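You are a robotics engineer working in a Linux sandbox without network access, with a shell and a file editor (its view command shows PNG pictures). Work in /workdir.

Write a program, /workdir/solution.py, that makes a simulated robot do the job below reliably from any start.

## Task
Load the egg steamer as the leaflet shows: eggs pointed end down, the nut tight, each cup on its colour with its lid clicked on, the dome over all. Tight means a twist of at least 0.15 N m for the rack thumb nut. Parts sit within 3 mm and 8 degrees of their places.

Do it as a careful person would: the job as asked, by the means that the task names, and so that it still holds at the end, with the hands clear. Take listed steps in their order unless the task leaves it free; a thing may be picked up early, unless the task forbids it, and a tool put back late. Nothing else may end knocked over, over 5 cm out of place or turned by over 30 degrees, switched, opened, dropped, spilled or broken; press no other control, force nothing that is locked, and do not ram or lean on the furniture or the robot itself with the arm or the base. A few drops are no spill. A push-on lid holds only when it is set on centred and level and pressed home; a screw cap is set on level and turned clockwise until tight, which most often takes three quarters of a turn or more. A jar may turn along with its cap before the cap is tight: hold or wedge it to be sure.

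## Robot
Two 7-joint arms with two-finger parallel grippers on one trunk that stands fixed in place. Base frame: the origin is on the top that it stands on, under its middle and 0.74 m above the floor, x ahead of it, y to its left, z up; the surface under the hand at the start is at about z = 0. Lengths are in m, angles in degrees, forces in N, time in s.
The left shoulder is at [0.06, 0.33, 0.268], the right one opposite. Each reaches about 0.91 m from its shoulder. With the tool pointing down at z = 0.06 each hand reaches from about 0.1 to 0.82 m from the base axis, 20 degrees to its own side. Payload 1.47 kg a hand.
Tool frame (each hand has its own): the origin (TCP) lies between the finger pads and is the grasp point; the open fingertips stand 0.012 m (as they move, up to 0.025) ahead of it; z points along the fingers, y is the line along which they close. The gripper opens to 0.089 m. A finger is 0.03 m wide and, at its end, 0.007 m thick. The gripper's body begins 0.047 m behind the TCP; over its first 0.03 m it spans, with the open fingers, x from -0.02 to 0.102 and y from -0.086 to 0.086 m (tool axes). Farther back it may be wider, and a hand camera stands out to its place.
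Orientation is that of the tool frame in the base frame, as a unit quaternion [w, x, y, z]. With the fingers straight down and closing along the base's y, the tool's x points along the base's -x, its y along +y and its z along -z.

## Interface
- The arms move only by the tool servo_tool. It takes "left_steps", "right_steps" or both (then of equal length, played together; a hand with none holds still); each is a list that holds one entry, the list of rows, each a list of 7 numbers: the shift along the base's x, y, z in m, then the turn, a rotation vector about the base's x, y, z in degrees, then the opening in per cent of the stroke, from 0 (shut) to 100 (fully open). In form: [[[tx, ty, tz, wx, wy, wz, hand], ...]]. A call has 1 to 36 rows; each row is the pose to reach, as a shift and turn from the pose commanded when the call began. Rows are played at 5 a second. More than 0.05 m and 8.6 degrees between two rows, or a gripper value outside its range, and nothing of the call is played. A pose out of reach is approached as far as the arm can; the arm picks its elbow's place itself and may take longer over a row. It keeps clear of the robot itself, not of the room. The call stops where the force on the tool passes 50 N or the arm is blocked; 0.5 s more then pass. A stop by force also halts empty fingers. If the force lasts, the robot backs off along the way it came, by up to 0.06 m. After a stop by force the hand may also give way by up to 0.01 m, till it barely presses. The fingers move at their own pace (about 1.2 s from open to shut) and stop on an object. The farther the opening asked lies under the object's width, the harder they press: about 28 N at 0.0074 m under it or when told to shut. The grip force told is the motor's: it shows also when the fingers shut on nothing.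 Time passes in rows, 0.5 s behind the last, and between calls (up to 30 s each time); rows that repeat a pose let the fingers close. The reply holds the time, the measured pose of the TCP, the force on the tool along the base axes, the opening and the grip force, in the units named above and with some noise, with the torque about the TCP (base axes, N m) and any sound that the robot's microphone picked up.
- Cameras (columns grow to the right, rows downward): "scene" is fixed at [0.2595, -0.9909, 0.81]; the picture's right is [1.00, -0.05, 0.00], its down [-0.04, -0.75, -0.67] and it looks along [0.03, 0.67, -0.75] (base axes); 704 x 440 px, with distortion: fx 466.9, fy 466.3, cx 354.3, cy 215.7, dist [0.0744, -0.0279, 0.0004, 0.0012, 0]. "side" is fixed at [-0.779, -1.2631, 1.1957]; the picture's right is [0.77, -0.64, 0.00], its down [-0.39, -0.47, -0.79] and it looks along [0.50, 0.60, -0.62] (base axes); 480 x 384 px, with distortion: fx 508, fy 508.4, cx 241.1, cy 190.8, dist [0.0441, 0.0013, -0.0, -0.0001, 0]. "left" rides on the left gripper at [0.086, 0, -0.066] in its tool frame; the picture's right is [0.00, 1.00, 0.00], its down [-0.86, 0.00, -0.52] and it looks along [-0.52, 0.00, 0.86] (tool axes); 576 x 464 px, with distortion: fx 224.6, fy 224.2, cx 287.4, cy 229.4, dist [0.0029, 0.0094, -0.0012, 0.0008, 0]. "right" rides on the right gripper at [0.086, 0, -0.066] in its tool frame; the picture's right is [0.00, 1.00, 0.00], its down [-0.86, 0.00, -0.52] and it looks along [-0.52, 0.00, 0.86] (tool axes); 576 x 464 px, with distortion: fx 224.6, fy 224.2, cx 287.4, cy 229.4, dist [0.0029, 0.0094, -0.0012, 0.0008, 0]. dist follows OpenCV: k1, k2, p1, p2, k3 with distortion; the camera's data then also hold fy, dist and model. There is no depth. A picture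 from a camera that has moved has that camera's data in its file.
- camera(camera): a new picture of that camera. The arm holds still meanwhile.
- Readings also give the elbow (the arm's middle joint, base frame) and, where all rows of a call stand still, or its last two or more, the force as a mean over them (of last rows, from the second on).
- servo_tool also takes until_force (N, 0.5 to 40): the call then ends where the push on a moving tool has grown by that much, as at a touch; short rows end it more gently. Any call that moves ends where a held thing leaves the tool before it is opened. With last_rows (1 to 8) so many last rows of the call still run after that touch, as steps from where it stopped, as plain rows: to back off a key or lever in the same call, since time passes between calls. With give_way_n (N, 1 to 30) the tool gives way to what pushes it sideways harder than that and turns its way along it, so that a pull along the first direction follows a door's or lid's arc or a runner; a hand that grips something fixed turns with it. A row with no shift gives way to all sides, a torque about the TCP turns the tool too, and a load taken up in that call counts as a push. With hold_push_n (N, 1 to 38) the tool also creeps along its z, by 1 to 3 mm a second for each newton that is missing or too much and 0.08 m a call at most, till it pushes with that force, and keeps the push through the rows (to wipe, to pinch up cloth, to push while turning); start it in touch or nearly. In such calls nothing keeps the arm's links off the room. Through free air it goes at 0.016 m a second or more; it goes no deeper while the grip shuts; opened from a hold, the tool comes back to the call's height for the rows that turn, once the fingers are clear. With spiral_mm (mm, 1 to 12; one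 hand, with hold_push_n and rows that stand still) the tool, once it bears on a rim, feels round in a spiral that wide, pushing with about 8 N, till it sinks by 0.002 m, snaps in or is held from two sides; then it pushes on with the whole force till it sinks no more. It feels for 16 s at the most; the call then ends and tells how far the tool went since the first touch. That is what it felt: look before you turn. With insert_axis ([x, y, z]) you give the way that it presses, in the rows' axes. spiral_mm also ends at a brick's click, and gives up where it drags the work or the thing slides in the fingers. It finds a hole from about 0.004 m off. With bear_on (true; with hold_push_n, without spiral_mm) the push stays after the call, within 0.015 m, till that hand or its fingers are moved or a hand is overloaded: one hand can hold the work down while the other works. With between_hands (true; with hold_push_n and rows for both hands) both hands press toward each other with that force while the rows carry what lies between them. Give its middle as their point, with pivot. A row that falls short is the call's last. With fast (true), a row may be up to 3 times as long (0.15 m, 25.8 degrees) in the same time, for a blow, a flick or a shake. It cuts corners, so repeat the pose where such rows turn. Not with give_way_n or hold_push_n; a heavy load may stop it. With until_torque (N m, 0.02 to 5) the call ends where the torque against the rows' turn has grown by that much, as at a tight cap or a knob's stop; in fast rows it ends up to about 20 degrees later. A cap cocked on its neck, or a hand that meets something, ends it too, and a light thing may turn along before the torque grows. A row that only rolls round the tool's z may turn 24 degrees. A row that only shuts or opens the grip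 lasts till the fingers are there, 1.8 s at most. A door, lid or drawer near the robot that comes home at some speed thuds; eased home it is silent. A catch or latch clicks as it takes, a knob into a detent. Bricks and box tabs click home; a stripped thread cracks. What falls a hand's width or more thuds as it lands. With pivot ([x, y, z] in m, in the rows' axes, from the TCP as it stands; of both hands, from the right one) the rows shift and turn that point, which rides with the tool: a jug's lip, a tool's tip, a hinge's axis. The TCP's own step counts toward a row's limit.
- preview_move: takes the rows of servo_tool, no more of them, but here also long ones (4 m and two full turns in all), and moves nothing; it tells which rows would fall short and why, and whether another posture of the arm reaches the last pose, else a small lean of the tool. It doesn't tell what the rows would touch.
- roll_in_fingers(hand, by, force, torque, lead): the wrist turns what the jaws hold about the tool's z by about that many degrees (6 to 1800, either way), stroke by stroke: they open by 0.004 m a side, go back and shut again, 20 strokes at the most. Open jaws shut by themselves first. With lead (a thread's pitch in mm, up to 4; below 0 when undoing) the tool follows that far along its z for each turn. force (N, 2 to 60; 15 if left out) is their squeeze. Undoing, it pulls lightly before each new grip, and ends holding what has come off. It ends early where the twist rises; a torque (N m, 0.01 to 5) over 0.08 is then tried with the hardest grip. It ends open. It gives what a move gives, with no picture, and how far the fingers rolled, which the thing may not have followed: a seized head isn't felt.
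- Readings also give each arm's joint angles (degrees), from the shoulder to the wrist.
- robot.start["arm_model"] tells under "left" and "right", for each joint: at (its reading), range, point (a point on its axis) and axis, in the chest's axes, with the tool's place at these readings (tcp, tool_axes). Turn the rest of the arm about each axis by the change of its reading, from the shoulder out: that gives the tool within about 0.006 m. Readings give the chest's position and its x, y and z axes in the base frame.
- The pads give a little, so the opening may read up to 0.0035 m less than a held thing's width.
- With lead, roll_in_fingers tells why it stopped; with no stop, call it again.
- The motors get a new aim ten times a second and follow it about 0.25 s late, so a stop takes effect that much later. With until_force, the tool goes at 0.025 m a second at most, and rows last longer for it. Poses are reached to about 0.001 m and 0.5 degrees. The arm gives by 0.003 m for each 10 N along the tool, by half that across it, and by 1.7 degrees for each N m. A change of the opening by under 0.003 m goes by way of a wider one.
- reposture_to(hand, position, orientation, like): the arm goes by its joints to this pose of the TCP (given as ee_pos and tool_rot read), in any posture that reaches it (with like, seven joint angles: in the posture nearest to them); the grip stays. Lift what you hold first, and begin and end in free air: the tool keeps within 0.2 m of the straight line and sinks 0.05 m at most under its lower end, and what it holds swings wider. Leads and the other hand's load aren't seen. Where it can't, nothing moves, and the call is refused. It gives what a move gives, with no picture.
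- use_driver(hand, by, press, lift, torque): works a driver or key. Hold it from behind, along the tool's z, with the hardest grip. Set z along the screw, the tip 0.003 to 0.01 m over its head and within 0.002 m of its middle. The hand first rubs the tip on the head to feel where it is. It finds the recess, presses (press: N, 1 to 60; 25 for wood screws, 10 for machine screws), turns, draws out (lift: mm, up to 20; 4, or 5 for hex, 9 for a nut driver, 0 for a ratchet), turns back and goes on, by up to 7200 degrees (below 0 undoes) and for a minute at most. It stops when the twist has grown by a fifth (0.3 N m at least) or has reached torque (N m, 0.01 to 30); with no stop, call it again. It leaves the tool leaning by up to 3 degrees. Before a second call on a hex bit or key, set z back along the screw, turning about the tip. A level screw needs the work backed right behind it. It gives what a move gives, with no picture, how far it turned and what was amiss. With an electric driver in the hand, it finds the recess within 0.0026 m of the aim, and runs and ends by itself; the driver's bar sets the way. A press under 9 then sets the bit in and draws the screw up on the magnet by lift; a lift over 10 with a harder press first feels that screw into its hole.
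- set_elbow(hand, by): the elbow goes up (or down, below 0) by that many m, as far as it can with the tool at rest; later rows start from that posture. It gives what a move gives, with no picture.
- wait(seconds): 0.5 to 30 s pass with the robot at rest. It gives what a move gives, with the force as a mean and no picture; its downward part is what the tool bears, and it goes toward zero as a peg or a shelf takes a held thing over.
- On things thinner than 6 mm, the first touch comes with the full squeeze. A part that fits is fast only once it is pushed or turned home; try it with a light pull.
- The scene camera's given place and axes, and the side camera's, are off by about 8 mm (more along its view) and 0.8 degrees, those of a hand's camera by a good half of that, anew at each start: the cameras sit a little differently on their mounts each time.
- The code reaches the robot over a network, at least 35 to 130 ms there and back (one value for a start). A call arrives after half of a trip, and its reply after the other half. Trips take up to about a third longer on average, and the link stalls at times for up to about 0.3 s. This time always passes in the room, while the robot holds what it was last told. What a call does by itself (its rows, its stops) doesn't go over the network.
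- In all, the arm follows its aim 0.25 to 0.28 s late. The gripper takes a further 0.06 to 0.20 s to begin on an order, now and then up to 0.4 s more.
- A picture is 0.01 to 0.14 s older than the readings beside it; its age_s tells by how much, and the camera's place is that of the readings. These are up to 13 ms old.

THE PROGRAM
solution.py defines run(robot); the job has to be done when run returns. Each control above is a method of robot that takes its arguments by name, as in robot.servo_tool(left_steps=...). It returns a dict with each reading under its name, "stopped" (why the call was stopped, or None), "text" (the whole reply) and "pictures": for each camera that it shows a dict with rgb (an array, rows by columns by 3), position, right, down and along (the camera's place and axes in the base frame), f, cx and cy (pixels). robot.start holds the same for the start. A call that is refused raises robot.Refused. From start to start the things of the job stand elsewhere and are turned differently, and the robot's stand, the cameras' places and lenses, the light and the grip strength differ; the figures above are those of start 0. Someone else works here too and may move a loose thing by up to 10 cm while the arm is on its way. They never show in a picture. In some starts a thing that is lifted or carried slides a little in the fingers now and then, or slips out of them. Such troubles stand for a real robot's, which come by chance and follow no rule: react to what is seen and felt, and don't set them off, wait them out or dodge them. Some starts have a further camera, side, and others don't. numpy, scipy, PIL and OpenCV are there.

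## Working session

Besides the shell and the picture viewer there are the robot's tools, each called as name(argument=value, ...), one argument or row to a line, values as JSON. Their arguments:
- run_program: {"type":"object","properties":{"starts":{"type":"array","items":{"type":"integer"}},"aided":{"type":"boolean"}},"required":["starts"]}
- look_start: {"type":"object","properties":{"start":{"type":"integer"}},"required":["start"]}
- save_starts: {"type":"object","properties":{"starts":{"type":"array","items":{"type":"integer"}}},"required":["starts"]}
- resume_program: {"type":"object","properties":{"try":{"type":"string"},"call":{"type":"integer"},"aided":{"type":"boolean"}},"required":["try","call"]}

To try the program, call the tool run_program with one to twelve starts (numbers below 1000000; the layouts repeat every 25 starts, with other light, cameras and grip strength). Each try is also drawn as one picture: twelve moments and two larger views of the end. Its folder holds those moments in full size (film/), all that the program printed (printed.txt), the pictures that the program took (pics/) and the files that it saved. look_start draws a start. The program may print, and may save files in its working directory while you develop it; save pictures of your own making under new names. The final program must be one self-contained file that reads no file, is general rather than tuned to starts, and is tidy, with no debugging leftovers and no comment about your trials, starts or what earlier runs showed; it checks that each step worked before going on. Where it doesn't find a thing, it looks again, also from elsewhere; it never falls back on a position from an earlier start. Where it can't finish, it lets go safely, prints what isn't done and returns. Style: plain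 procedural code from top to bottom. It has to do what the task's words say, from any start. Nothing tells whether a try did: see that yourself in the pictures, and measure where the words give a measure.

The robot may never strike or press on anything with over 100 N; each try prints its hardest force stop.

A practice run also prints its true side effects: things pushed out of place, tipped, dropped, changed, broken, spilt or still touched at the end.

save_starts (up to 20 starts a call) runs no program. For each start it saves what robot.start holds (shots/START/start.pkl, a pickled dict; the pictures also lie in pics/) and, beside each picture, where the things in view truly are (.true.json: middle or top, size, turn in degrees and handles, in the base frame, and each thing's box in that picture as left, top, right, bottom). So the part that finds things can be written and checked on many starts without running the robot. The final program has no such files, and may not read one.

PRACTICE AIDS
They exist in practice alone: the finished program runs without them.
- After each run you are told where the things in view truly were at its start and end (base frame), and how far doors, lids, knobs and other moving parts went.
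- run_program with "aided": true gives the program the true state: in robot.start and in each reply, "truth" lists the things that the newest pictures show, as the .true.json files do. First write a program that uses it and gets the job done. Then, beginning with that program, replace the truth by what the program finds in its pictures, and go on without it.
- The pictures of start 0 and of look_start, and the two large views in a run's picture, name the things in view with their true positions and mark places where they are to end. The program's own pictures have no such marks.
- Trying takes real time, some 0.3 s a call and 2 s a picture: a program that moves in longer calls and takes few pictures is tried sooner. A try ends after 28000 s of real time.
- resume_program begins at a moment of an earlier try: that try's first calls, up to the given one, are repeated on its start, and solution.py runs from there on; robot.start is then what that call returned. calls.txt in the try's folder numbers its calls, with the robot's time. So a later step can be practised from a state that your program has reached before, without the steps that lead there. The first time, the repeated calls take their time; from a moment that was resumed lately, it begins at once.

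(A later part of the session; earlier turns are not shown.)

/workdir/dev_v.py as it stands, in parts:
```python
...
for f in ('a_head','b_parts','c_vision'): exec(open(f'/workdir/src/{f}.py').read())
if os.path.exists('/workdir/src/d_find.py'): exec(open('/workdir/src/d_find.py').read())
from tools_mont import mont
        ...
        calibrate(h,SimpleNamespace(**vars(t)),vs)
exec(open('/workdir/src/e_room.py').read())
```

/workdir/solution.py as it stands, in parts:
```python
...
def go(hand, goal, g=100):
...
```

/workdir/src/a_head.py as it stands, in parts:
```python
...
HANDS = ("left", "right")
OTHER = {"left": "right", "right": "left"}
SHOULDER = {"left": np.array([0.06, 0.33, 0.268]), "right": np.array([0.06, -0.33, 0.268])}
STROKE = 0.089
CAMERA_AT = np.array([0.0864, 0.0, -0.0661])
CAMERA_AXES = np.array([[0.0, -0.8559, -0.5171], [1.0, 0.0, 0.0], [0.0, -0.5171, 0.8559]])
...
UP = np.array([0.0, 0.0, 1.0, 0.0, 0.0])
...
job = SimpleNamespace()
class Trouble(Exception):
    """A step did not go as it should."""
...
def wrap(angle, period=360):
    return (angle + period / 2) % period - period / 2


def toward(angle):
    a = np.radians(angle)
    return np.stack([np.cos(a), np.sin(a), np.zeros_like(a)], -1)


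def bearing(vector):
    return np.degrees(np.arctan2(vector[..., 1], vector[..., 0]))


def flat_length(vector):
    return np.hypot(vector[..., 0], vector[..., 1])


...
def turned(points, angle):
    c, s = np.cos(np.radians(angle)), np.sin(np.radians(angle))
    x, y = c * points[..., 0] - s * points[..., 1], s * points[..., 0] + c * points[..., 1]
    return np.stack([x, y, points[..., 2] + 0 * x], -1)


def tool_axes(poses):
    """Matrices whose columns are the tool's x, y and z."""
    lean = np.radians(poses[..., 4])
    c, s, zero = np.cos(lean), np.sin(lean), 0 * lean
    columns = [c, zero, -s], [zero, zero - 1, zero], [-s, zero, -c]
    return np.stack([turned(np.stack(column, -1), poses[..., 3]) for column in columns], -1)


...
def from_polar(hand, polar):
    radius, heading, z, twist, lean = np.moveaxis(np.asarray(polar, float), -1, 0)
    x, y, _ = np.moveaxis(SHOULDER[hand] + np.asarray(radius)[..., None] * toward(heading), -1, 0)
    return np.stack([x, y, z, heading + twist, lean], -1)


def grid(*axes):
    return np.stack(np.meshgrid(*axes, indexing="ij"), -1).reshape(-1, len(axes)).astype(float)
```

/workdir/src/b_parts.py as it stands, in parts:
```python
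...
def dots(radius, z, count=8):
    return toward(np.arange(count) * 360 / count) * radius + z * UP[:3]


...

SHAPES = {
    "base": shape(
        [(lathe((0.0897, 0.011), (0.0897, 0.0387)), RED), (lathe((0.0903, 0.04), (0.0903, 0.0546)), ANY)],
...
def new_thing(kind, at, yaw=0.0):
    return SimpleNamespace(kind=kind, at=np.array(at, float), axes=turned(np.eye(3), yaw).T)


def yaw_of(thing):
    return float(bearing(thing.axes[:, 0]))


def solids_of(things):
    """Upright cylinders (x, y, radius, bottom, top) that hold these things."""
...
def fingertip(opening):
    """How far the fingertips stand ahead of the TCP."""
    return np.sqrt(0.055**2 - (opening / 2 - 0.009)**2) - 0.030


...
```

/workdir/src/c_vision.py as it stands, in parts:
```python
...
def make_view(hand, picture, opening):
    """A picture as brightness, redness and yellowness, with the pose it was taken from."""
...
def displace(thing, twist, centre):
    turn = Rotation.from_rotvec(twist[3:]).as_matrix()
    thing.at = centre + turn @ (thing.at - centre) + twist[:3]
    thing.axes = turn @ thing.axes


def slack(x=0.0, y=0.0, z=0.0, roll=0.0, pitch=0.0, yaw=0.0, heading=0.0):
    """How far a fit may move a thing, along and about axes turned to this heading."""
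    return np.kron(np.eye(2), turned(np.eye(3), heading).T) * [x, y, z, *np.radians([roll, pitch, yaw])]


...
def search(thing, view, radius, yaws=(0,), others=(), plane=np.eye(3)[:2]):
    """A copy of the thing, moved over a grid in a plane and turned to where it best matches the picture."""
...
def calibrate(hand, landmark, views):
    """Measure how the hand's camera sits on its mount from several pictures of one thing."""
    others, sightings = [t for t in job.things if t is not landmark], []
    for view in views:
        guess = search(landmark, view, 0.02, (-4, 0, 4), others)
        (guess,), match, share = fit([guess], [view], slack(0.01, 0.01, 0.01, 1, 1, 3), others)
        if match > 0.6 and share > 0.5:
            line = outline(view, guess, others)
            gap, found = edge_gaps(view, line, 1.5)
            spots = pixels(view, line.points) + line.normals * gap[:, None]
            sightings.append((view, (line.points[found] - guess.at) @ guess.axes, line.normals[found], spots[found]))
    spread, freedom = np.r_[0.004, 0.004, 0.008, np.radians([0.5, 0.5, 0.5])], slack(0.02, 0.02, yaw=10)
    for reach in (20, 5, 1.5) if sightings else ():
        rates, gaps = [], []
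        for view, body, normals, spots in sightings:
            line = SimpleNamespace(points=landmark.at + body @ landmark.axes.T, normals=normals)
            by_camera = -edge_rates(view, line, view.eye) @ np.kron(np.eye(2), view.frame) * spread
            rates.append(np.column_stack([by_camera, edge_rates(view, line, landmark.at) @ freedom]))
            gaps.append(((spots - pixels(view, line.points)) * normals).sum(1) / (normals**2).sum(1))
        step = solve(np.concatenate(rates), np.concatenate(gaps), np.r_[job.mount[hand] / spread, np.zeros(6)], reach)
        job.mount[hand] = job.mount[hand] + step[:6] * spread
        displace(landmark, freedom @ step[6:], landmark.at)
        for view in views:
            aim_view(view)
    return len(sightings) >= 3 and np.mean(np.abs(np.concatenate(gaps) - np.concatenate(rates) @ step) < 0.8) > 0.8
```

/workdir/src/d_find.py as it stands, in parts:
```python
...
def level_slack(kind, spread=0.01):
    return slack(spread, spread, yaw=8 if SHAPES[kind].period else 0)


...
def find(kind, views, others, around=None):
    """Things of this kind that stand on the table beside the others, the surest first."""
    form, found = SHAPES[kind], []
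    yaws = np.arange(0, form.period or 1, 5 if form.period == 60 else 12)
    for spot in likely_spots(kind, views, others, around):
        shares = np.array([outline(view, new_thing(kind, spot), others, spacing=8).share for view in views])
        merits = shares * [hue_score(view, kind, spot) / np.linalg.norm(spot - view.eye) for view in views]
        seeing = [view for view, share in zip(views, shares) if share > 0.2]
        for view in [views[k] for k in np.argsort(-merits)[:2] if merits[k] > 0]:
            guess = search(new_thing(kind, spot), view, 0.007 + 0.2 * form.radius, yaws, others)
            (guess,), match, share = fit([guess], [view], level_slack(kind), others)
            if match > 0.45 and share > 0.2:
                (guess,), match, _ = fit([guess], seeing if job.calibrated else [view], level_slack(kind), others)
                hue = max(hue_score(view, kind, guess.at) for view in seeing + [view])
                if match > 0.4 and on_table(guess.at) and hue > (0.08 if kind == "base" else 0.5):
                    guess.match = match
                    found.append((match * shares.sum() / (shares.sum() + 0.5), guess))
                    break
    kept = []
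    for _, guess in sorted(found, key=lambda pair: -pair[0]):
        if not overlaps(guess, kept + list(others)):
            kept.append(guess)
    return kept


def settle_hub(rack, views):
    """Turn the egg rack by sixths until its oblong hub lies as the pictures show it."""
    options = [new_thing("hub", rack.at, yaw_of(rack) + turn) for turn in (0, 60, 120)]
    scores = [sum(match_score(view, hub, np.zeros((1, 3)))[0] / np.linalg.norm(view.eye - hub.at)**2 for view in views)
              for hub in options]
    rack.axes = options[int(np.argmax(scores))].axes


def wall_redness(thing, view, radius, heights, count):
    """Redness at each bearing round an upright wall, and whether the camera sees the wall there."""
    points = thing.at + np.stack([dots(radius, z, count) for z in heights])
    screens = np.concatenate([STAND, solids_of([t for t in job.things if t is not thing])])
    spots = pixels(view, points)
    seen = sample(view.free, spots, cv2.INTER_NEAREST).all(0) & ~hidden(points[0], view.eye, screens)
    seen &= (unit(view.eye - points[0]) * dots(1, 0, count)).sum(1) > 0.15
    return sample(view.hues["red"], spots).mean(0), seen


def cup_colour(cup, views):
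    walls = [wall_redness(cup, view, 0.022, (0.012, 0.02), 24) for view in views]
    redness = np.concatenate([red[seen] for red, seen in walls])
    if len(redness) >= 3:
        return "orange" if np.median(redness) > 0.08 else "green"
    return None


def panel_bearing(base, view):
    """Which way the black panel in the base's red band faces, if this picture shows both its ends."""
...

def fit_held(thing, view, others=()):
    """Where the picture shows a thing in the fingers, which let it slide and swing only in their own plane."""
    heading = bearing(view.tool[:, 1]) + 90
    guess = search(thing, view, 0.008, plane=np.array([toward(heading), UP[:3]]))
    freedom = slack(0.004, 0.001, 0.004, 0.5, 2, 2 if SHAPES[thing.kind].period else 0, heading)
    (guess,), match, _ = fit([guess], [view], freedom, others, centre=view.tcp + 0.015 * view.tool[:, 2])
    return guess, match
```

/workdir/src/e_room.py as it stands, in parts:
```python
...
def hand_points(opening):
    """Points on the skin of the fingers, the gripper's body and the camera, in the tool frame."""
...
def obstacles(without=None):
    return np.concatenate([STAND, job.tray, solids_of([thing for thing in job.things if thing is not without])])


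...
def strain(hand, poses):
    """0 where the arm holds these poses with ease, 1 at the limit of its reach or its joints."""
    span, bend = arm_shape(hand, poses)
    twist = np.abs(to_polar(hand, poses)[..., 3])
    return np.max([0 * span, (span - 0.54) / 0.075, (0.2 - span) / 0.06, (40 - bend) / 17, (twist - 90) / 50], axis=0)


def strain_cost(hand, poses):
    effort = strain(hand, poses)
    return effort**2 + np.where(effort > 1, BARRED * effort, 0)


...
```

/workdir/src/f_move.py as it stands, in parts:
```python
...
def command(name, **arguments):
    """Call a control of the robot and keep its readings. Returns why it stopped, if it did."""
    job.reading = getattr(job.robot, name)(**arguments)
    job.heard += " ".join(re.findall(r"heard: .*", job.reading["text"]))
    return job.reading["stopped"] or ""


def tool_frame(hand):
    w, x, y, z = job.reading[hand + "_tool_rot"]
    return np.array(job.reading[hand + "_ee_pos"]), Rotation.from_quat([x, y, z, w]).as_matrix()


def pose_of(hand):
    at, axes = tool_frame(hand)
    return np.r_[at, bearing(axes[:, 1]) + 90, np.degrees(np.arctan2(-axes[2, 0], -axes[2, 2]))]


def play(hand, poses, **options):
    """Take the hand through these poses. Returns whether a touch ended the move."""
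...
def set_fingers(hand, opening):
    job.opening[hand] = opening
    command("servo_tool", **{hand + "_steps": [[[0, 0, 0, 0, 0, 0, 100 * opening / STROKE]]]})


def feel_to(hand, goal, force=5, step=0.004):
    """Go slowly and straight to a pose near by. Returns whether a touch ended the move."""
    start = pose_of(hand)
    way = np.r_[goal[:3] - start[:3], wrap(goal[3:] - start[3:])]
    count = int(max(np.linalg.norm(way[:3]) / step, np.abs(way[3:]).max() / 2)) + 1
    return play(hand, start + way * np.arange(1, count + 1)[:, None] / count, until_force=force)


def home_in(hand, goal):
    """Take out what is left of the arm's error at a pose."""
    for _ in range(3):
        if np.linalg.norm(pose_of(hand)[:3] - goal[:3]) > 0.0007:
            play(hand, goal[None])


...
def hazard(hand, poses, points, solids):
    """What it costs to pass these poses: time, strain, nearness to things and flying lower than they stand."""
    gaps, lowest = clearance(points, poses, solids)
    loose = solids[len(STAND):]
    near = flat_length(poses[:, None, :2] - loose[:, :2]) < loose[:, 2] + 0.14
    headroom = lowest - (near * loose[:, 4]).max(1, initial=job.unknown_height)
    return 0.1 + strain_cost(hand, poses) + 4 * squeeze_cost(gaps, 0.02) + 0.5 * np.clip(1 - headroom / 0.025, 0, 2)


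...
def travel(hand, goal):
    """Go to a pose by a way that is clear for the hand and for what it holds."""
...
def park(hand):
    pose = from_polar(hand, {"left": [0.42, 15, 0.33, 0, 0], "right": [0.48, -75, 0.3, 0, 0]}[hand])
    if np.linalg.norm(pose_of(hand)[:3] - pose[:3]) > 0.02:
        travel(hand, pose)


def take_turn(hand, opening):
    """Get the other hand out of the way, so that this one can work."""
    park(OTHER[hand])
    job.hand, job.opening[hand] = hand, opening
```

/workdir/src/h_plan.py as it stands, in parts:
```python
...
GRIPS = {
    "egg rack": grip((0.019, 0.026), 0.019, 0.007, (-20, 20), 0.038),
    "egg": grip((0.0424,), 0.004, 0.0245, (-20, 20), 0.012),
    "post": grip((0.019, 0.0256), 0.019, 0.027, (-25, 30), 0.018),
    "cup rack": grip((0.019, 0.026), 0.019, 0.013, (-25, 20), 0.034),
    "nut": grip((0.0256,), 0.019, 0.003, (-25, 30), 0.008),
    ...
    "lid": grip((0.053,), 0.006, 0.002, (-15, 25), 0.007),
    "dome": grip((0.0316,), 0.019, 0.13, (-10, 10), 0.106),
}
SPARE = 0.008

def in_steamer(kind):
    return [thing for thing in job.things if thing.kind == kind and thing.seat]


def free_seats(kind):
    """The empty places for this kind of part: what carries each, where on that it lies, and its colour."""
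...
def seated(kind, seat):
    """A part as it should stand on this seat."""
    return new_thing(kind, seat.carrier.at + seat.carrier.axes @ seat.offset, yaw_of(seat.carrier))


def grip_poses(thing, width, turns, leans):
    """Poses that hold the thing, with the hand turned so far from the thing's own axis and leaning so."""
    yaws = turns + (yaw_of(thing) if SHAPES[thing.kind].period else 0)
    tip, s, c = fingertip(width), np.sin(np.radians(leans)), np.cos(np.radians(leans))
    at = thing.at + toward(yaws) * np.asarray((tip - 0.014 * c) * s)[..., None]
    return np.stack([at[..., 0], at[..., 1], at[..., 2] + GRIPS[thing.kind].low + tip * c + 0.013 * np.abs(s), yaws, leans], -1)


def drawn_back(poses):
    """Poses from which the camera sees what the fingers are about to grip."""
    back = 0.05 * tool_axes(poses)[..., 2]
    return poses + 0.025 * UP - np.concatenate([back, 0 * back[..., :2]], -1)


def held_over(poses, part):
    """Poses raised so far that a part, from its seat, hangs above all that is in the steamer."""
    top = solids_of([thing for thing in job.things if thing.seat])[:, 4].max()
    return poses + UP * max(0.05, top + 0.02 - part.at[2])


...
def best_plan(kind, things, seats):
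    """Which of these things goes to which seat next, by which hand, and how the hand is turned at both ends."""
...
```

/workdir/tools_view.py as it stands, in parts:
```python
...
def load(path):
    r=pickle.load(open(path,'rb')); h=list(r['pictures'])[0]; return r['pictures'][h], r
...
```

```bash
cd /workdir; python3 - <<'E'
def sub(f,a,b,n=1):
    s=open(f).read(); assert a in s,(f,a); open(f,'w').write(s.replace(a,b))
sub('src/b_parts.py','''    return SimpleNamespace(kind=kind, at=np.array(at, float), axes=turned(np.eye(3), yaw).T)
''','''    return SimpleNamespace(kind=kind, at=np.array(at, float), axes=turned(np.eye(3), yaw).T,
                           colour=None, seat=None, lost=False)


def known(without=None):
    return [thing for thing in job.things if not thing.lost and thing is not without]
''')
sub('src/c_vision.py','others, sightings = [t for t in job.things if t is not landmark], []','others, sightings = known(landmark), []')
sub('src/d_find.py','solids_of([t for t in job.things if t is not thing])','solids_of(known(thing))')
sub('src/d_find.py','''                    guess.match = match
''','')
s=open('src/d_find.py').read()
s=s[:s.index('def fit_held')]+'''def fit_held(thing, view, others):
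    """Where the picture shows a thing in the fingers, which let it slide and swing only in their own plane."""
    heading, fits = bearing(view.tool[:, 1]) + 90, []
    for across in (0.0005, 0.004):
        guess = search(thing, view, 0.009, plane=np.array([toward(heading) * across / 0.004, UP[:3]]))
        freedom = slack(across, 0.0005, 0.003, 0.5, 1.5, 1 if SHAPES[thing.kind].period else 0, heading)
        fits.append(fit([guess], [view], freedom, others, centre=view.tcp + 0.015 * view.tool[:, 2]))
    (guess,), match, _ = fits[1] if fits[1][1] > fits[0][1] + 0.12 else fits[0]
    return guess, match


'''
open('src/d_find.py','w').write(s)
sub('src/e_room.py','solids_of([thing for thing in job.things if thing is not without])','solids_of(known(without))')
sub('src/e_room.py','''    return np.max([0 * span, (span - 0.54) / 0.075, (0.2 - span) / 0.06, (40 - bend) / 17, (twist - 90) / 50], axis=0)
''','''    apart = flat_length(poses[..., :2] - SHOULDER[OTHER[hand]][:2])
    return np.max([0 * span, (span - 0.54) / 0.075, (0.2 - span) / 0.06, (40 - bend) / 17, (twist - 90) / 50,
                   (0.33 - apart) / 0.18], axis=0)
''')
sub('src/e_room.py','at the limit of its reach or its joints','at the limit of its reach, its joints or its room')
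sub('src/f_move.py','initial=job.unknown_height)','initial=0.15 * any(thing.lost for thing in job.things))')
sub('src/h_plan.py','(-10, 10), 0.106)','(-10, 10), 0.014)')
sub('src/h_plan.py','''def in_steamer(kind):
    return [thing for thing in job.things if thing.kind == kind and thing.seat]
''','''def in_steamer(kind=None):
    return [thing for thing in job.things if thing.seat and kind in (None, thing.kind)]
''')
sub('src/h_plan.py','solids_of([thing for thing in job.things if thing.seat])','solids_of(in_steamer())')
E
cat > src/i_look.py <<'E'
# ----------------------------------------------------------------- looking

def look(hand):
    picture = job.robot.camera(camera=hand)["pictures"][hand]
    if hand not in job.balance:
        job.balance[hand] = 120 / np.median(picture["rgb"][:260].reshape(-1, 3), axis=0)
    return make_view(hand, picture, job.reading[hand + "_opening"])


def aimed(target, distance, yaw, lean):
    """The pose in which the camera looks straight at a spot."""
    pose = np.r_[target, yaw, lean]
    pose[:3] -= tool_axes(pose) @ (CAMERA_AT + distance * CAMERA_AXES[:, 2])
    return pose


def look_at(target, yaw, distance):
    """A list with a picture of a spot from about this side, or an empty one if no hand gets there."""
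    options = grid([0, -20, 20], [-20, -10, 0, 10])
    poses = np.array([aimed(target, distance, yaw + turn, lean) for turn, lean in options])
    costs = np.array([hazard(hand, poses, hand_points(STROKE), obstacles()) + 0.3 * (hand != job.hand)
                      + (np.abs(options - [0, 5]) / [100, 40]).sum(1) for hand in HANDS])
    if costs.min() > 4:
        return []
    side, best = np.unravel_index(costs.argmin(), costs.shape)
    take_turn(HANDS[side], STROKE)
    travel(job.hand, poses[best])
    return [look(job.hand)]


def survey(twist):
    """Pictures of the whole table from above, with the wrists turned so far."""
    views = []
    for hand, stations in (("right", ((0.33, -10), (0.33, 25), (0.33, -45), (0.33, -80))),
                           ("left", ((0.33, -60), (0.45, -75), (0.33, -25), (0.33, 10)))):
        take_turn(hand, STROKE)
        for radius, heading in stations:
            travel(hand, from_polar(hand, [radius, heading, 0.3, twist, -10]))
            views.append(look(hand))
    return views


def adopt(thing, guess):
    """Take a fitted place for the thing's own, and keep the hands off the room behind it."""
    thing.at, thing.axes, thing.lost = guess.at, guess.axes, False
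    if thing.kind in ("base", "egg rack", "cup rack"):
        job.far_edge = max(job.far_edge, float(thing.at[0] + SHAPES[thing.kind].radius + 0.035))


def measure_cameras():
    """Survey the table and measure both hand cameras' mounts on the egg rack. Returns the pictures taken."""
    rack = next(thing for thing in job.things if thing.kind == "egg rack")
    for twist in (0, 70, -70):
        rack.lost = True
        views = survey(twist)
        for guess in find("egg rack", views, [])[:1]:
            adopt(rack, guess)
            for hand, sign in (("left", 1), ("right", -1)):
                take_turn(hand, STROKE)
                heading = bearing(rack.at - SHOULDER[hand])
                for turn, lean, distance in ((125, 0, 0.21), (45, -20, 0.23), (-45, 0, 0.21), (-125, 0, 0.21)):
                    travel(hand, aimed(rack.at + 0.01 * UP[:3], distance, heading + sign * turn, lean))
                    views.append(look(hand))
            job.calibrated = all(calibrate(hand, rack, [view for view in views if view.hand == hand]) for hand in HANDS)
            if job.calibrated:
                settle_hub(rack, views)
                return views
    raise Trouble("the egg rack is not seen well enough to measure the cameras on it")


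def move_steamer(shift, turn):
    centre = job.base.at
    for thing in in_steamer():
        displace(thing, np.r_[shift, 0, 0, np.radians(turn)], centre)
        adopt(thing, thing)


def restock(views, around=None):
    """Seek the lost things in these pictures. Returns whether all are found."""
    for kind in COUNTS:
        lost = [thing for thing in job.things if thing.kind == kind and thing.lost and (kind == "base" or not thing.seat)]
        for thing, guess in zip(lost, find(kind, views, known(), around) if lost else ()):
            if kind == "base":
                move_steamer(guess.at - thing.at, 0)
                continue
            adopt(thing, guess)
            if kind == "egg rack":
                settle_hub(thing, views)
            if kind == "cup":
                thing.colour = cup_colour(thing, views)
                thing.lost = thing.colour is None
    return len(known()) == len(job.things)


def find_lost(views=()):
    """Find what is lost: in these pictures, else round where it was last seen, else in new surveys."""
    views = list(views)
    if restock(views) if views else len(known()) == len(job.things):
        return
    for thing in job.things:
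        for turn in (0, 100, -100):
            if thing.lost and thing.at.any() and (thing is job.base or not thing.seat):
                spot = thing.at * [1, 1, 0]
                views += look_at(spot, bearing(spot - SHOULDER[job.hand]) + turn, 0.32)
                if len(views) >= 2 and restock(views, spot):
                    return
    for twist in (70, -70, 0):
        views = views[-16:] + survey(twist)
        if restock(views):
            return
    raise Trouble("not found: " + ", ".join(thing.kind for thing in job.things if thing.lost))


def read_panel():
    """Learn how the base is turned, and with it its oblong spigot, from where its panel lies."""
    for yaw in (180, 135, 225, 90, 270, 0):
        for view in look_at(job.base.at + 0.03 * UP[:3], yaw, 0.26):
            track_steamer(view)
            panel = panel_bearing(job.base, view)
            if panel is not None:
                move_steamer(np.zeros(3), panel + 90 - yaw_of(job.base))
                job.panel_read = True
                return
    raise Trouble("the base's panel is not seen")


def sighting(thing, view):
    """The thing as the picture shows it near its last place, how well it matches and how much of it shows."""
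    others = known(thing)
    guess = search(thing, view, 0.004, others=others)
    (guess,), match, share = fit([guess], [view], level_slack(thing.kind, 0.003), others)
    return guess, match, share


def confirm(thing, view):
    """Check that a thing is still in its place, and take that place more exactly."""
    guess, match, _ = sighting(thing, view)
    if match < 0.35:
        thing.lost = True
        raise Trouble("it is not where it was seen last")
    adopt(thing, guess)


def check_neighbours(thing, view):
    """Check that the loose things round this one are still in their places, as far as the picture shows them."""
    for other in known(thing):
        if not other.seat and flat_length(other.at - thing.at) < 0.22:
            _, match, share = sighting(other, view)
            if share > 0.7 and match < 0.2:
                other.lost = True
                raise Trouble(f"the {other.kind} beside it has moved")


def track_steamer(view):
    """Check that the steamer is still in its place with all it holds, and take that place more exactly."""
    stack = in_steamer()
    others = [thing for thing in known() if not thing.seat and thing.kind != "dome"]
    freedom = slack(0.004, 0.004, yaw=2 if len(stack) > 1 else 0)
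    fitted, match, _ = fit(stack, [view], freedom, others)
    if match < 0.25:
        job.panel_read = False
        for thing in stack:
            thing.lost = True
        raise Trouble("the steamer is not where it was seen last")
    for thing, guess in zip(stack, fitted):
        adopt(thing, guess)


E
cat > src/j_work.py <<'E'
# ---------------------------------------------------------------- handling

def pick_up(plan):
    """Look at the thing from near by, lower the fingers round it, grip it and lift it a little."""
    hand, thing = plan.hand, plan.thing
    take_turn(hand, plan.width + SPARE)
    travel(hand, drawn_back(grip_poses(thing, plan.width, plan.take, plan.lean)))
    view = look(hand)
    confirm(thing, view)
    check_neighbours(thing, view)
    if thing.kind == "cup" and cup_colour(thing, [view]) not in (None, thing.colour):
        thing.colour = cup_colour(thing, [view])
        raise Trouble("it is of the other colour")
    pose = grip_poses(thing, plan.width, plan.take, plan.lean)
    if feel_to(hand, pose + 0.025 * UP) or feel_to(hand, pose):
        raise Trouble("the fingers met something on their way down")
    home_in(hand, pose)
    confirm(thing, look(hand))
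    asked = plan.width - GRIPS[thing.kind].squeeze
    set_fingers(hand, asked)
    width = job.reading[hand + "_opening"]
    if not max(plan.width - 0.004, asked + 0.0008) < width < plan.width + 0.003:
        set_fingers(hand, plan.width + SPARE)
        raise Trouble("the fingers did not close on it")
    job.load = SimpleNamespace(hand=hand, thing=thing, width=plan.width, least_width=(width + asked) / 2, taken=pose_of(hand))
    across = tool_frame(hand)[1][:, 1]
    thing.at = thing.at - across * (across @ (thing.at - job.load.taken[:3]))
    if SHAPES[thing.kind].period:
        thing.axes = turned(np.eye(3), job.load.taken[3] - plan.take).T
    note_grasp(thing)
    feel_to(hand, job.load.taken + 0.025 * UP, force=20)


def note_grasp(guess):
    """Keep where the held thing is, in the frame of the tool."""
    at, axes = tool_frame(job.load.hand)
    underside = np.concatenate([dots(SHAPES[guess.kind].radius * k / 3, 0, 8 * k) for k in (1, 2, 3)])
    job.load.at, job.load.axes = (guess.at - at) @ axes, axes.T @ guess.axes
    job.load.points = job.load.at + underside @ job.load.axes.T


def follow_load():
    at, axes = tool_frame(job.load.hand)
    job.load.thing.at, job.load.thing.axes = at + axes @ job.load.at, axes @ job.load.axes


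def seating_pose(part, pose):
    """The pose near this one that puts the held thing where the part should stand, level and turned like it."""
    pose, up = pose.copy(), job.load.axes[:, 2]
    pose[4] = np.degrees(np.arctan2(-up[0], -up[2]))
    if SHAPES[part.kind].period:
        pose[3] += wrap(yaw_of(part) - bearing(tool_axes(pose) @ job.load.axes[:, 0]), 180)
    pose[:3] = part.at - tool_axes(pose) @ job.load.at
    return pose


def insert(hand, kind, goal):
    """Lower the held part until it is felt to rest. Returns whether it has come down to its seat."""
    mouth = goal + UP * (GRIPS[kind].depth + 0.005)
    if not feel_to(hand, mouth):
        home_in(hand, mouth)
    for force in {"egg": (3, 5), "lid": (12, 12)}.get(kind, (4, 9)):
        feel_to(hand, goal - 0.004 * UP, force, step=0.0015)
        if pose_of(hand)[2] < goal[2] + 0.002:
            return True
    if kind not in ("egg", "cup", "lid"):
        play(hand, np.tile(pose_of(hand), (3, 1)), hold_push_n=8, spiral_mm=4, insert_axis=[0, 0, -1])
    return pose_of(hand)[2] < goal[2] + 0.002


def release():
    hand, width, job.load = job.load.hand, job.load.width, None
    set_fingers(hand, width + SPARE)


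def set_down(plan):
    """Carry the held thing over its seat, see how both lie, set it in and let go."""
    hand, thing = plan.hand, plan.thing
    for _ in range(3):
        part = seated(thing.kind, plan.seat)
        over = held_over(seating_pose(part, grip_poses(part, plan.width, plan.leave, plan.lean)), part)
        travel(hand, over)
        view = look(hand)
        follow_load()
        guess, match = fit_held(thing, view, known(thing))
        if match > 0.35:
            note_grasp(guess)
            follow_load()
        track_steamer(view)
        job.heard = ""
        if insert(hand, thing.kind, seating_pose(seated(thing.kind, plan.seat), over)):
            follow_load()
            release()
            feel_to(hand, over, force=20)
            return
        feel_to(hand, over, force=20)
    raise Trouble("it does not go into its seat")


def check_seated(thing, seat):
    """See that the thing stands on its seat. Where one picture leaves a doubt, take a second from elsewhere."""
    part, view = seated(thing.kind, seat), look(job.hand)
    adopt(thing, part)
    guess, match, _ = sighting(thing, view)
    if match < 0.35 or flat_length(guess.at - part.at) > 0.002:
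        views, yaw = [view], pose_of(job.hand)[3]
        for turn in (90, -90, 180):
            views += look_at(part.at, yaw + turn, 0.24) if len(views) < 2 else []
        freedom = slack(0.003, 0.003, 0.003, 4, 4, 4 if SHAPES[thing.kind].period else 0)
        (guess,), match, _ = fit([part], views, freedom, known(thing), reaches=(6, 4, 2.5, 1.5, 1.5))
        thing.lost = match < 0.25
    adopt(thing, guess) if not thing.lost else None
    if thing.lost or np.linalg.norm(guess.at - part.at) > 0.003 or guess.axes[2, 2] < np.cos(np.radians(8)):
        raise Trouble("it is not seen on its seat")
    thing.at, thing.axes = np.r_[guess.at[:2], part.at[2]], turned(np.eye(3), yaw_of(guess)).T
    thing.seat = seat


def upright_over(thing, height, opening, twists):
    """Bring a hand, pointing straight down, over a thing in the steamer. Returns its pose with the TCP so high on it."""
    options = []
    for hand in HANDS:
        poses = np.array([[*thing.at + height * UP[:3], bearing(thing.at - SHOULDER[hand]) + twist, 0] for twist in twists])
        costs = strain_cost(hand, poses + 0.05 * UP) + 0.3 * (hand != job.hand)
        options.append((costs.min(), hand, poses[costs.argmin()]))
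    _, hand, pose = min(options)
    take_turn(hand, opening)
    travel(hand, pose + 0.05 * UP)
    track_steamer(look(hand))
    return np.r_[thing.at[:2], pose[2:]]


def click_lid(lid):
    """Press on the middle of a lid with the shut fingertips until it is home."""
    pose = upright_over(lid, 0.0103 + fingertip(0), 0, (0, 45, -45))
    feel_to(job.hand, pose + 0.012 * UP)
    feel_to(job.hand, pose - 0.008 * UP, force=18, step=0.001)
    home = "snap" in job.heard or pose_of(job.hand)[2] < pose[2] + 0.001
    feel_to(job.hand, pose + 0.05 * UP, force=20)
    if not home:
        raise Trouble("it does not click on")


def tighten_nut():
    """Screw the nut down until the wrist feels more than the twist that counts as tight."""
    (nut,), (rack,) = in_steamer("nut"), in_steamer("cup rack")
    pose = upright_over(nut, 0.004 + fingertip(0.0256), 0.0256 + SPARE, (0,))
    hand = job.hand
    if feel_to(hand, pose):
        raise Trouble("the fingers met something on their way down")
    home_in(hand, pose)
    for _ in range(6):
        stopped = command("roll_in_fingers", hand=hand, by=1080, force=15, torque=0.25, lead=1)
        if stopped:
            break
    job.opening[hand] = job.reading[hand + "_opening"]
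    sunk = pose[2] - pose_of(hand)[2]
    nut.at = nut.at - UP[:3] * np.clip(sunk, 0, nut.at[2] - rack.at[2] - 0.02)
    feel_to(hand, pose + 0.05 * UP, force=20)
    view = look(hand)
    for thing in (rack, nut):
        guess, match, _ = sighting(thing, view)
        if match > 0.35:
            adopt(thing, guess)
    if "torque asked" not in stopped or nut.at[2] > rack.at[2] + 0.0225:
        raise Trouble(stopped or "the nut turns without coming tight")


def step_back():
    """After trouble: put a held thing back where it was taken from, and lift the hand clear."""
    hand = job.hand
    if job.load:
        taken = job.load.taken
        travel(hand, taken + 0.025 * UP)
        feel_to(hand, taken - 0.004 * UP, force=4, step=0.0015)
        follow_load()
        release()
    pose = pose_of(hand)
    if pose[2] < 0.25:
        feel_to(hand, pose + 0.025 * UP, force=20)


def install(kind):
    plan = best_plan(kind, [thing for thing in job.things if thing.kind == kind and not thing.seat], free_seats(kind))
    job.failed.append((kind, plan.hand, plan.lean))
    pick_up(plan)
    set_down(plan)
    check_seated(plan.thing, plan.seat)
    job.failed.pop()
    if kind == "lid" and "snap" not in job.heard:
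        click_lid(plan.thing)


# ----------------------------------------------------------------- the job

def begin(robot):
    job.robot, job.reading, job.heard = robot, robot.start, ""
    job.hand, job.load, job.failed = "right", None, []
    job.opening = {hand: STROKE for hand in HANDS}
    job.mount, job.balance = {hand: np.zeros(6) for hand in HANDS}, {}
    job.calibrated = job.panel_read = False
    job.tray, job.far_edge = np.empty((0, 5)), 0.4
    job.things = [new_thing(kind, np.zeros(3)) for kind, count in COUNTS.items() for _ in range(count)]
    for thing in job.things:
        thing.lost = True
    job.base = next(thing for thing in job.things if thing.kind == "base")
    job.base.seat = "table"


def do_step(step):
    """Do one step of the leaflet. After trouble, step back, look again and try once more."""
    for tries_left in range(5, -1, -1):
        try:
            find_lost(() if job.calibrated else measure_cameras())
            if not len(job.tray):
                job.tray = np.array([[*egg.at[:2], 0.036, 0, 0.021] for egg in job.things if egg.kind == "egg"])
            if not job.panel_read:
                read_panel()
            return tighten_nut() if step == "tighten nut" else install(step)
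        except (Trouble, job.robot.Refused) as trouble:
            print(f"{step}: {trouble}")
            step_back()
            if not tries_left:
                raise


def run(robot):
    begin(robot)
    steps = ["egg rack"] + ["egg"] * 6 + ["post", "cup rack", "nut", "tighten nut"] + ["cup"] * 4 + ["lid"] * 4 + ["dome"]
    try:
        while steps:
            do_step(steps[0])
            steps.pop(0)
        print("The steamer is loaded.")
    except (Trouble, robot.Refused):
        print("Not done:", ", ".join(steps))
    for hand in HANDS:
        park(hand)
E
python3 - <<'E'
def sub(f,a,b,n=1):
    s=open(f).read(); assert a in s,(f,a); open(f,'w').write(s.replace(a,b))
sub('/workdir/src/b_parts.py','''SHAPES = {
''','''COUNTS = {"egg rack": 1, "base": 1, "cup rack": 1, "dome": 1, "cup": 4, "egg": 6, "post": 1, "nut": 1, "lid": 4}
SHAPES = {
''')
E
cat > src/z_dev.py <<'E'


# ---- dev logging
import pickle, time, traceback, copy
def log(*a):
    with open('log.txt', 'a') as f: print(f"{job.reading['clock']:.0f}", *a, file=f)
def mm(v): return np.round(np.asarray(v) * 1000, 1).tolist()
NAMES={'egg steamer base':'base','egg rack':'egg rack','tier post':'post','cup rack':'cup rack','rack thumb nut':'nut','steamer dome':'dome','brown egg':'egg'}
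def kind_of(n): return NAMES.get(n) or ('lid' if 'lid' in n else 'cup' if 'cup' in n else None)
def terr(t):
    C = [(np.r_[x['centre'][:2], x['foot_top_z'][0] - (0.0033 if t.kind == 'egg' else 0)], x) for x in job.truth or [] if kind_of(x['name']) == t.kind]
    if not C: return ''
    at, x = min(C, key=lambda c: np.linalg.norm(c[0] - t.at))
    return f"terr{mm(t.at - at)} tilt{x['tilt']}" + (f" yaw{wrap(yaw_of(t) - x['yaw'], SHAPES[t.kind].period or 180):.1f}" if SHAPES[t.kind].period or t.kind == 'base' else '')
job.n = 0; job.truth = None; job.calls = 0
def look(hand):
    import inspect
    r = job.robot.camera(camera=hand); picture = r["pictures"][hand]; job.truth = r.get('truth'); job.calls += 1
    if hand not in job.balance:
        job.balance[hand] = 120 / np.median(picture["rgb"][:260].reshape(-1, 3), axis=0)
    who = inspect.stack()[1].function
    state = copy.deepcopy({k: v for k, v in vars(job).items() if k not in ('robot', 'reading')})
    state['reading'] = {k: v for k, v in job.reading.items() if k not in ('pictures', 'truth')}
    pic = dict(picture); pic['rgb'] = cv2.imencode('.png', picture['rgb'], [cv2.IMWRITE_PNG_COMPRESSION, 1])[1]
    pickle.dump((hand, pic, state), open(f'v{job.n:03d}_{who}.pkl', 'wb')); log('look', job.n, who, hand, 'call', job.calls); job.n += 1
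    return make_view(hand, picture, job.reading[hand + "_opening"])
def spy(name, fn):
    orig = globals()[name]
    def wrapped(*a, **k):
        try: r = orig(*a, **k)
        except Exception as e:
            if not getattr(e, 'told', 0): log('!!', name, type(e).__name__, e); e.told = 1
            raise
        fn(r, *a, **k); return r
    globals()[name] = wrapped
def _cmd(r, name, **k):
    job.calls += 1
    R = job.reading; h = k.get('hand') or ('left' if 'left_steps' in k else 'right')
    extra = [l[:130] for l in R['text'].split('\n') if ('reach' in l or not l.startswith(('left', 'right', 'chest', 'clock', 'head'))) and 'as much as was asked' not in l and not l.startswith('stops so far')]
    if extra or r or name != 'servo_tool': log('  ', name, h, R[h + '_ee_pos'], R[h + '_ft_force'], 'TOUCH' if 'as much as' in r else '', extra)
spy('command', _cmd)
spy('best_plan', lambda p, kind, *a: log('PLAN', kind, p.hand, 'lean', p.lean, 'w', p.width, 'take', p.take, 'leave', p.leave, f'cost {p.cost:.1f}', mm(p.thing.at), 'call', job.calls))
spy('sighting', lambda r, t, v: log('   sight', t.kind, f'm{r[1]:.2f} s{r[2]:.2f}', 'd', mm(r[0].at - t.at), terr(r[0])) if (r[2] > .7 and r[1] < .35) or flat_length(t.at - v.tcp) < .045 else None)
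spy('fit_held', lambda r, t, v, o: log('   held', t.kind, f'm{r[1]:.2f}', 'd', mm(r[0].at - t.at), f'tilt{np.degrees(np.arccos(min(1,r[0].axes[2,2]))):.1f}', terr(r[0])))
spy('calibrate', lambda r, h, l, v: log('calib', h, r, mm(job.mount[h])))
spy('restock', lambda r, *a: log('restock', r, [t.kind for t in job.things if t.lost]))
spy('read_panel', lambda r: log('panel', yaw_of(job.base), terr(job.base)))
spy('insert', lambda r, h, k, g: log('   insert', k, r, mm(pose_of(h)[:3] - g[:3]), job.heard))
spy('set_fingers', lambda r, h, o: log('   fingers', o, job.reading[h + '_opening'], job.reading[h + '_gripper_force']))
spy('check_seated', lambda r, t, s: log('   seated', t.kind, mm(t.at - seated(t.kind, s).at), terr(t)))
for _n in ('travel', 'play', 'pick_up', 'set_down', 'tighten_nut', 'click_lid', 'find_lost', 'measure_cameras', 'step_back'): spy(_n, lambda *a, **k: None)
_fit = fit
def fit(things, views, *a, **k):
    import sys
    r = _fit(things, views, *a, **k)
    if sys._getframe(1).f_code.co_name == 'track_steamer': log('   track', len(things), f'm{r[1]:.2f} s{r[2]:.2f}', mm(r[0][0].at - things[0].at), f'y{wrap(yaw_of(r[0][0]) - yaw_of(things[0])):.1f}', terr(r[0][0]))
    return r
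_run = run
def run(robot):
    try: _run(robot)
    except Exception: log(traceback.format_exc()); print(traceback.format_exc()[-600:])
    log('end')
E
cat > build.sh <<'E'
#!/bin/bash
cd /workdir/src; cat a_head.py b_parts.py c_vision.py d_find.py e_room.py f_move.py h_plan.py i_look.py j_work.py > ../solution.py
[ "$1" = dev ] && cat z_dev.py >> ../solution.py
cd ..; python3 -c "import ast;ast.parse(open('solution.py').read())"; wc -l solution.py
E
chmod +x build.sh; ./build.sh dev; grep -n -B3 '^# ----' solution.py | head -80; python3 -c "import pyflakes" 
```

```text
1353 solution.py
38-    """A step did not go as it should."""
39-
40-
41:# ---------------------------------------------------------------- geometry
--
93-    return np.stack(np.meshgrid(*axes, indexing="ij"), -1).reshape(-1, len(axes)).astype(float)
94-
95-
96:# ------------------------------------------------------------------- parts
--
206-    return sections + [fingertip(opening), 0, opening / 2, opening / 2]
207-
208-
209:# ------------------------------------------------------------------ vision
--
550-
551-
552-
553:# ---------------------------------------------------------- room and reach
--
628-    return 2 * np.clip(1 - gaps / wanted, 0, None)**2 + np.where(gaps < 0.001, BARRED * (1 - gaps / 0.02), 0)
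629-
630-
631:# ------------------------------------------------------------------ motion
--
777-    job.hand, job.opening[hand] = hand, opening
778-
779-
780:# ---------------------------------------------------------------- planning
--
883-    return best
884-
885-
886:# ----------------------------------------------------------------- looking
--
1051-        adopt(thing, guess)
1052-
1053-
1054:# ---------------------------------------------------------------- handling
--
1244-        click_lid(plan.thing)
1245-
1246-
1247:# ----------------------------------------------------------------- the job
--
1291-        park(hand)
1292-
1293-
1294:# ---- dev loggingTraceback (most recent call last):
  File "<string>", line 1, in <module>
    import pyflakes
ModuleNotFoundError: No module named 'pyflakes'
```

```bash
cd /workdir; df -h . | tail -1; du -sh runs
```

```text
/dev/vda        252G  2.4G   79G   3% /
603M	runs
```

run_program(
  starts=[0,3,8],
  aided=true,
)

```text
start 0: the program ran to its end; ended at 751 s after 226 calls; force stops 0; side effects: none; picture: runs/014_start0/film.png
truly, at the start (base frame, m): egg steamer base middle [0.32, -0.209, 0.039], turned -80.0 degrees; egg rack middle [0.398, 0.052, 0.01], turned -58.0 degrees; brown egg middle [0.164, 0.069, 0.032], turned -91.0 degrees; brown egg middle [0.163, 0.011, 0.032], turned -91.0 degrees; brown egg middle [0.163, -0.047, 0.032], turned -91.0 degrees; brown egg middle [0.222, 0.068, 0.032], turned -91.0 degrees; brown egg middle [0.221, 0.01, 0.032], turned -91.0 degrees; brown egg middle [0.221, -0.048, 0.032], turned -91.0 degrees; tier post middle [0.123, 0.2, 0.041], turned -76.0 degrees; cup rack middle [0.36, 0.268, 0.01], turned -119.0 degrees; green egg bite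 cup middle [0.161, -0.291, 0.015], turned -113.0 degrees; orange egg bite cup middle [0.19, -0.368, 0.015], turned -117.0 degrees; green egg bite cup middle [0.319, -0.392, 0.015], turned -81.0 degrees; orange egg bite cup middle [0.236, -0.449, 0.015], turned -91.0 degrees; steamer dome middle [0.457, -0.43, 0.075], turned -88.0 degrees; rack thumb nut middle [0.203, 0.199, 0.009], turned -102.0 degrees
truly, at the end (base frame, m): egg steamer base middle [0.32, -0.209, 0.039], turned -80.0 degrees; egg rack middle [0.398, 0.052, 0.01], turned -58.0 degrees; brown egg middle [0.164, 0.069, 0.032], turned -91.0 degrees; brown egg middle [0.163, 0.011, 0.032], turned -91.0 degrees; brown egg middle [0.163, -0.047, 0.032], turned -91.0 degrees; brown egg middle [0.222, 0.068, 0.032], turned -91.0 degrees; brown egg middle [0.221, 0.01, 0.032], turned -91.0 degrees; brown egg middle [0.221, -0.048, 0.032], turned -91.0 degrees; tier post middle [0.123, 0.2, 0.041], turned -76.0 degrees; cup rack middle [0.36, 0.268, 0.01], turned -119.0 degrees; green egg bite cup middle [0.161, -0.291, 0.015], turned -113.0 degrees; orange egg bite cup middle [0.19, -0.368, 0.015], turned -117.0 degrees; green egg bite cup middle [0.319, -0.392, 0.015], turned -81.0 degrees; orange egg bite cup middle [0.236, -0.449, 0.015], turned -91.0 degrees; steamer dome middle [0.457, -0.43, 0.075], turned -88.0 degrees; rack thumb nut middle [0.203, 0.199, 0.009], turned -102.0 degrees
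egg rack: the base's panel is not seen
egg rack: the base's panel is not seen
egg rack: the base's panel is not seen
egg rack: the base's panel is not seen
egg rack: the base's panel is not seen
egg rack: the base's panel is not seen
Not done: egg rack, egg, egg, egg, egg, egg, egg, post, cup rack, nut, tighten nut, cup, cup, cup, cup, lid, lid, lid, lid, dome

start 3: the program ran to its end; ended at 540 s after 210 calls; force stops 0; side effects: none; picture: runs/014_start3/film.png
truly, at the start (base frame, m): egg steamer base middle [0.228, -0.247, 0.039], turned -90.0 degrees; egg rack middle [0.345, -0.026, 0.01], turned -84.0 degrees; brown egg middle [0.133, 0.063, 0.032], turned -94.0 degrees; brown egg middle [0.129, 0.005, 0.032], turned -94.0 degrees; brown egg middle [0.125, -0.052, 0.032], turned -94.0 degrees; brown egg middle [0.191, 0.059, 0.032], turned -94.0 degrees; brown egg middle [0.187, 0.001, 0.032], turned -94.0 degrees; brown egg middle [0.183, -0.057, 0.032], turned -94.0 degrees; tier post middle [0.066, 0.096, 0.041], turned -76.0 degrees; cup rack middle [0.342, 0.214, 0.01], turned -81.0 degrees; green egg bite cup middle [0.17, -0.424, 0.015], turned -102.0 degrees; orange egg bite cup middle [0.063, -0.427, 0.015], turned -120.0 degrees; green egg bite cup middle [0.25, -0.405, 0.015], turned -100.0 degrees; orange egg bite cup middle [0.162, -0.517, 0.015], turned -113.0 degrees; steamer dome middle [0.391, -0.478, 0.075], turned -79.0 degrees; rack thumb nut middle [0.044, 0.207, 0.009], turned -90.0 degrees
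truly, at the end (base frame, m): egg steamer base middle [0.228, -0.247, 0.039], turned -90.0 degrees; egg rack middle [0.345, -0.026, 0.01], turned -84.0 degrees; brown egg middle [0.133, 0.063, 0.032], turned -94.0 degrees; brown egg middle [0.129, 0.005, 0.032], turned -94.0 degrees; brown egg middle [0.125, -0.052, 0.032], turned -94.0 degrees; brown egg middle [0.191, 0.059, 0.032], turned -94.0 degrees; brown egg middle [0.187, 0.001, 0.032], turned -94.0 degrees; brown egg middle [0.183, -0.057, 0.032], turned -94.0 degrees; tier post middle [0.066, 0.096, 0.041], turned -76.0 degrees; cup rack middle [0.342, 0.214, 0.01], turned -81.0 degrees; green egg bite cup middle [0.17, -0.424, 0.015], turned -102.0 degrees; orange egg bite cup middle [0.063, -0.427, 0.015], turned -120.0 degrees; green egg bite cup middle [0.25, -0.405, 0.015], turned -100.0 degrees; orange egg bite cup middle [0.162, -0.517, 0.015], turned -113.0 degrees; steamer dome middle [0.391, -0.478, 0.075], turned -79.0 degrees; rack thumb nut middle [0.044, 0.207, 0.009], turned -90.0 degrees
egg rack: the base's panel is not seen
egg rack: the base's panel is not seen
egg rack: the base's panel is not seen
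egg rack: the base's panel is not seen
egg rack: the base's panel is not seen
egg rack: the base's panel is not seen
Not done: egg rack, egg, egg, egg, egg, egg, egg, post, cup rack, nut, tighten nut, cup, cup, cup, cup, lid, lid, lid, lid, dome

start 8: the program ran to its end; ended at 524 s after 198 calls; force stops 0; side effects: none; picture: runs/014_start8/film.png
truly, at the start (base frame, m): egg steamer base middle [0.236, -0.256, 0.039], turned -104.0 degrees; egg rack middle [0.288, -0.023, 0.01], turned -79.0 degrees; brown egg middle [0.095, 0.076, 0.032], turned -92.0 degrees; brown egg middle [0.093, 0.018, 0.032], turned -92.0 degrees; brown egg middle [0.091, -0.04, 0.032], turned -92.0 degrees; brown egg middle [0.153, 0.074, 0.032], turned -92.0 degrees; brown egg middle [0.151, 0.016, 0.032], turned -92.0 degrees; brown egg middle [0.149, -0.042, 0.032], turned -92.0 degrees; tier post middle [0.115, 0.159, 0.041], turned -53.0 degrees; cup rack middle [0.354, 0.224, 0.01], turned -125.0 degrees; green egg bite cup middle [0.083, -0.421, 0.015], turned -63.0 degrees; orange egg bite cup middle [0.121, -0.498, 0.015], turned -114.0 degrees; green egg bite cup middle [0.196, -0.416, 0.015], turned -79.0 degrees; orange egg bite cup middle [0.23, -0.483, 0.015], turned -88.0 degrees; steamer dome middle [0.373, -0.526, 0.075], turned -88.0 degrees; rack thumb nut middle [0.093, 0.206, 0.009], turned -105.0 degrees
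truly, at the end (base frame, m): egg steamer base middle [0.236, -0.256, 0.039], turned -104.0 degrees; egg rack middle [0.288, -0.023, 0.01], turned -79.0 degrees; brown egg middle [0.095, 0.076, 0.032], turned -92.0 degrees; brown egg middle [0.093, 0.018, 0.032], turned -92.0 degrees; brown egg middle [0.091, -0.04, 0.032], turned -92.0 degrees; brown egg middle [0.153, 0.074, 0.032], turned -92.0 degrees; brown egg middle [0.151, 0.016, 0.032], turned -92.0 degrees; brown egg middle [0.149, -0.042, 0.032], turned -92.0 degrees; tier post middle [0.115, 0.159, 0.041], turned -53.0 degrees; cup rack middle [0.354, 0.224, 0.01], turned -125.0 degrees; green egg bite cup middle [0.083, -0.421, 0.015], turned -63.0 degrees; orange egg bite cup middle [0.121, -0.498, 0.015], turned -114.0 degrees; green egg bite cup middle [0.196, -0.416, 0.015], turned -79.0 degrees; orange egg bite cup middle [0.23, -0.483, 0.015], turned -88.0 degrees; steamer dome middle [0.373, -0.526, 0.075], turned -88.0 degrees; rack thumb nut middle [0.093, 0.206, 0.009], turned -105.0 degrees
egg rack: the base's panel is not seen
egg rack: the base's panel is not seen
egg rack: the base's panel is not seen
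egg rack: the base's panel is not seen
egg rack: the base's panel is not seen
egg rack: the base's panel is not seen
Not done: egg rack, egg, egg, egg, egg, egg, egg, post, cup rack, nut, tighten nut, cup, cup, cup, cup, lid, lid, lid, lid, dome
```

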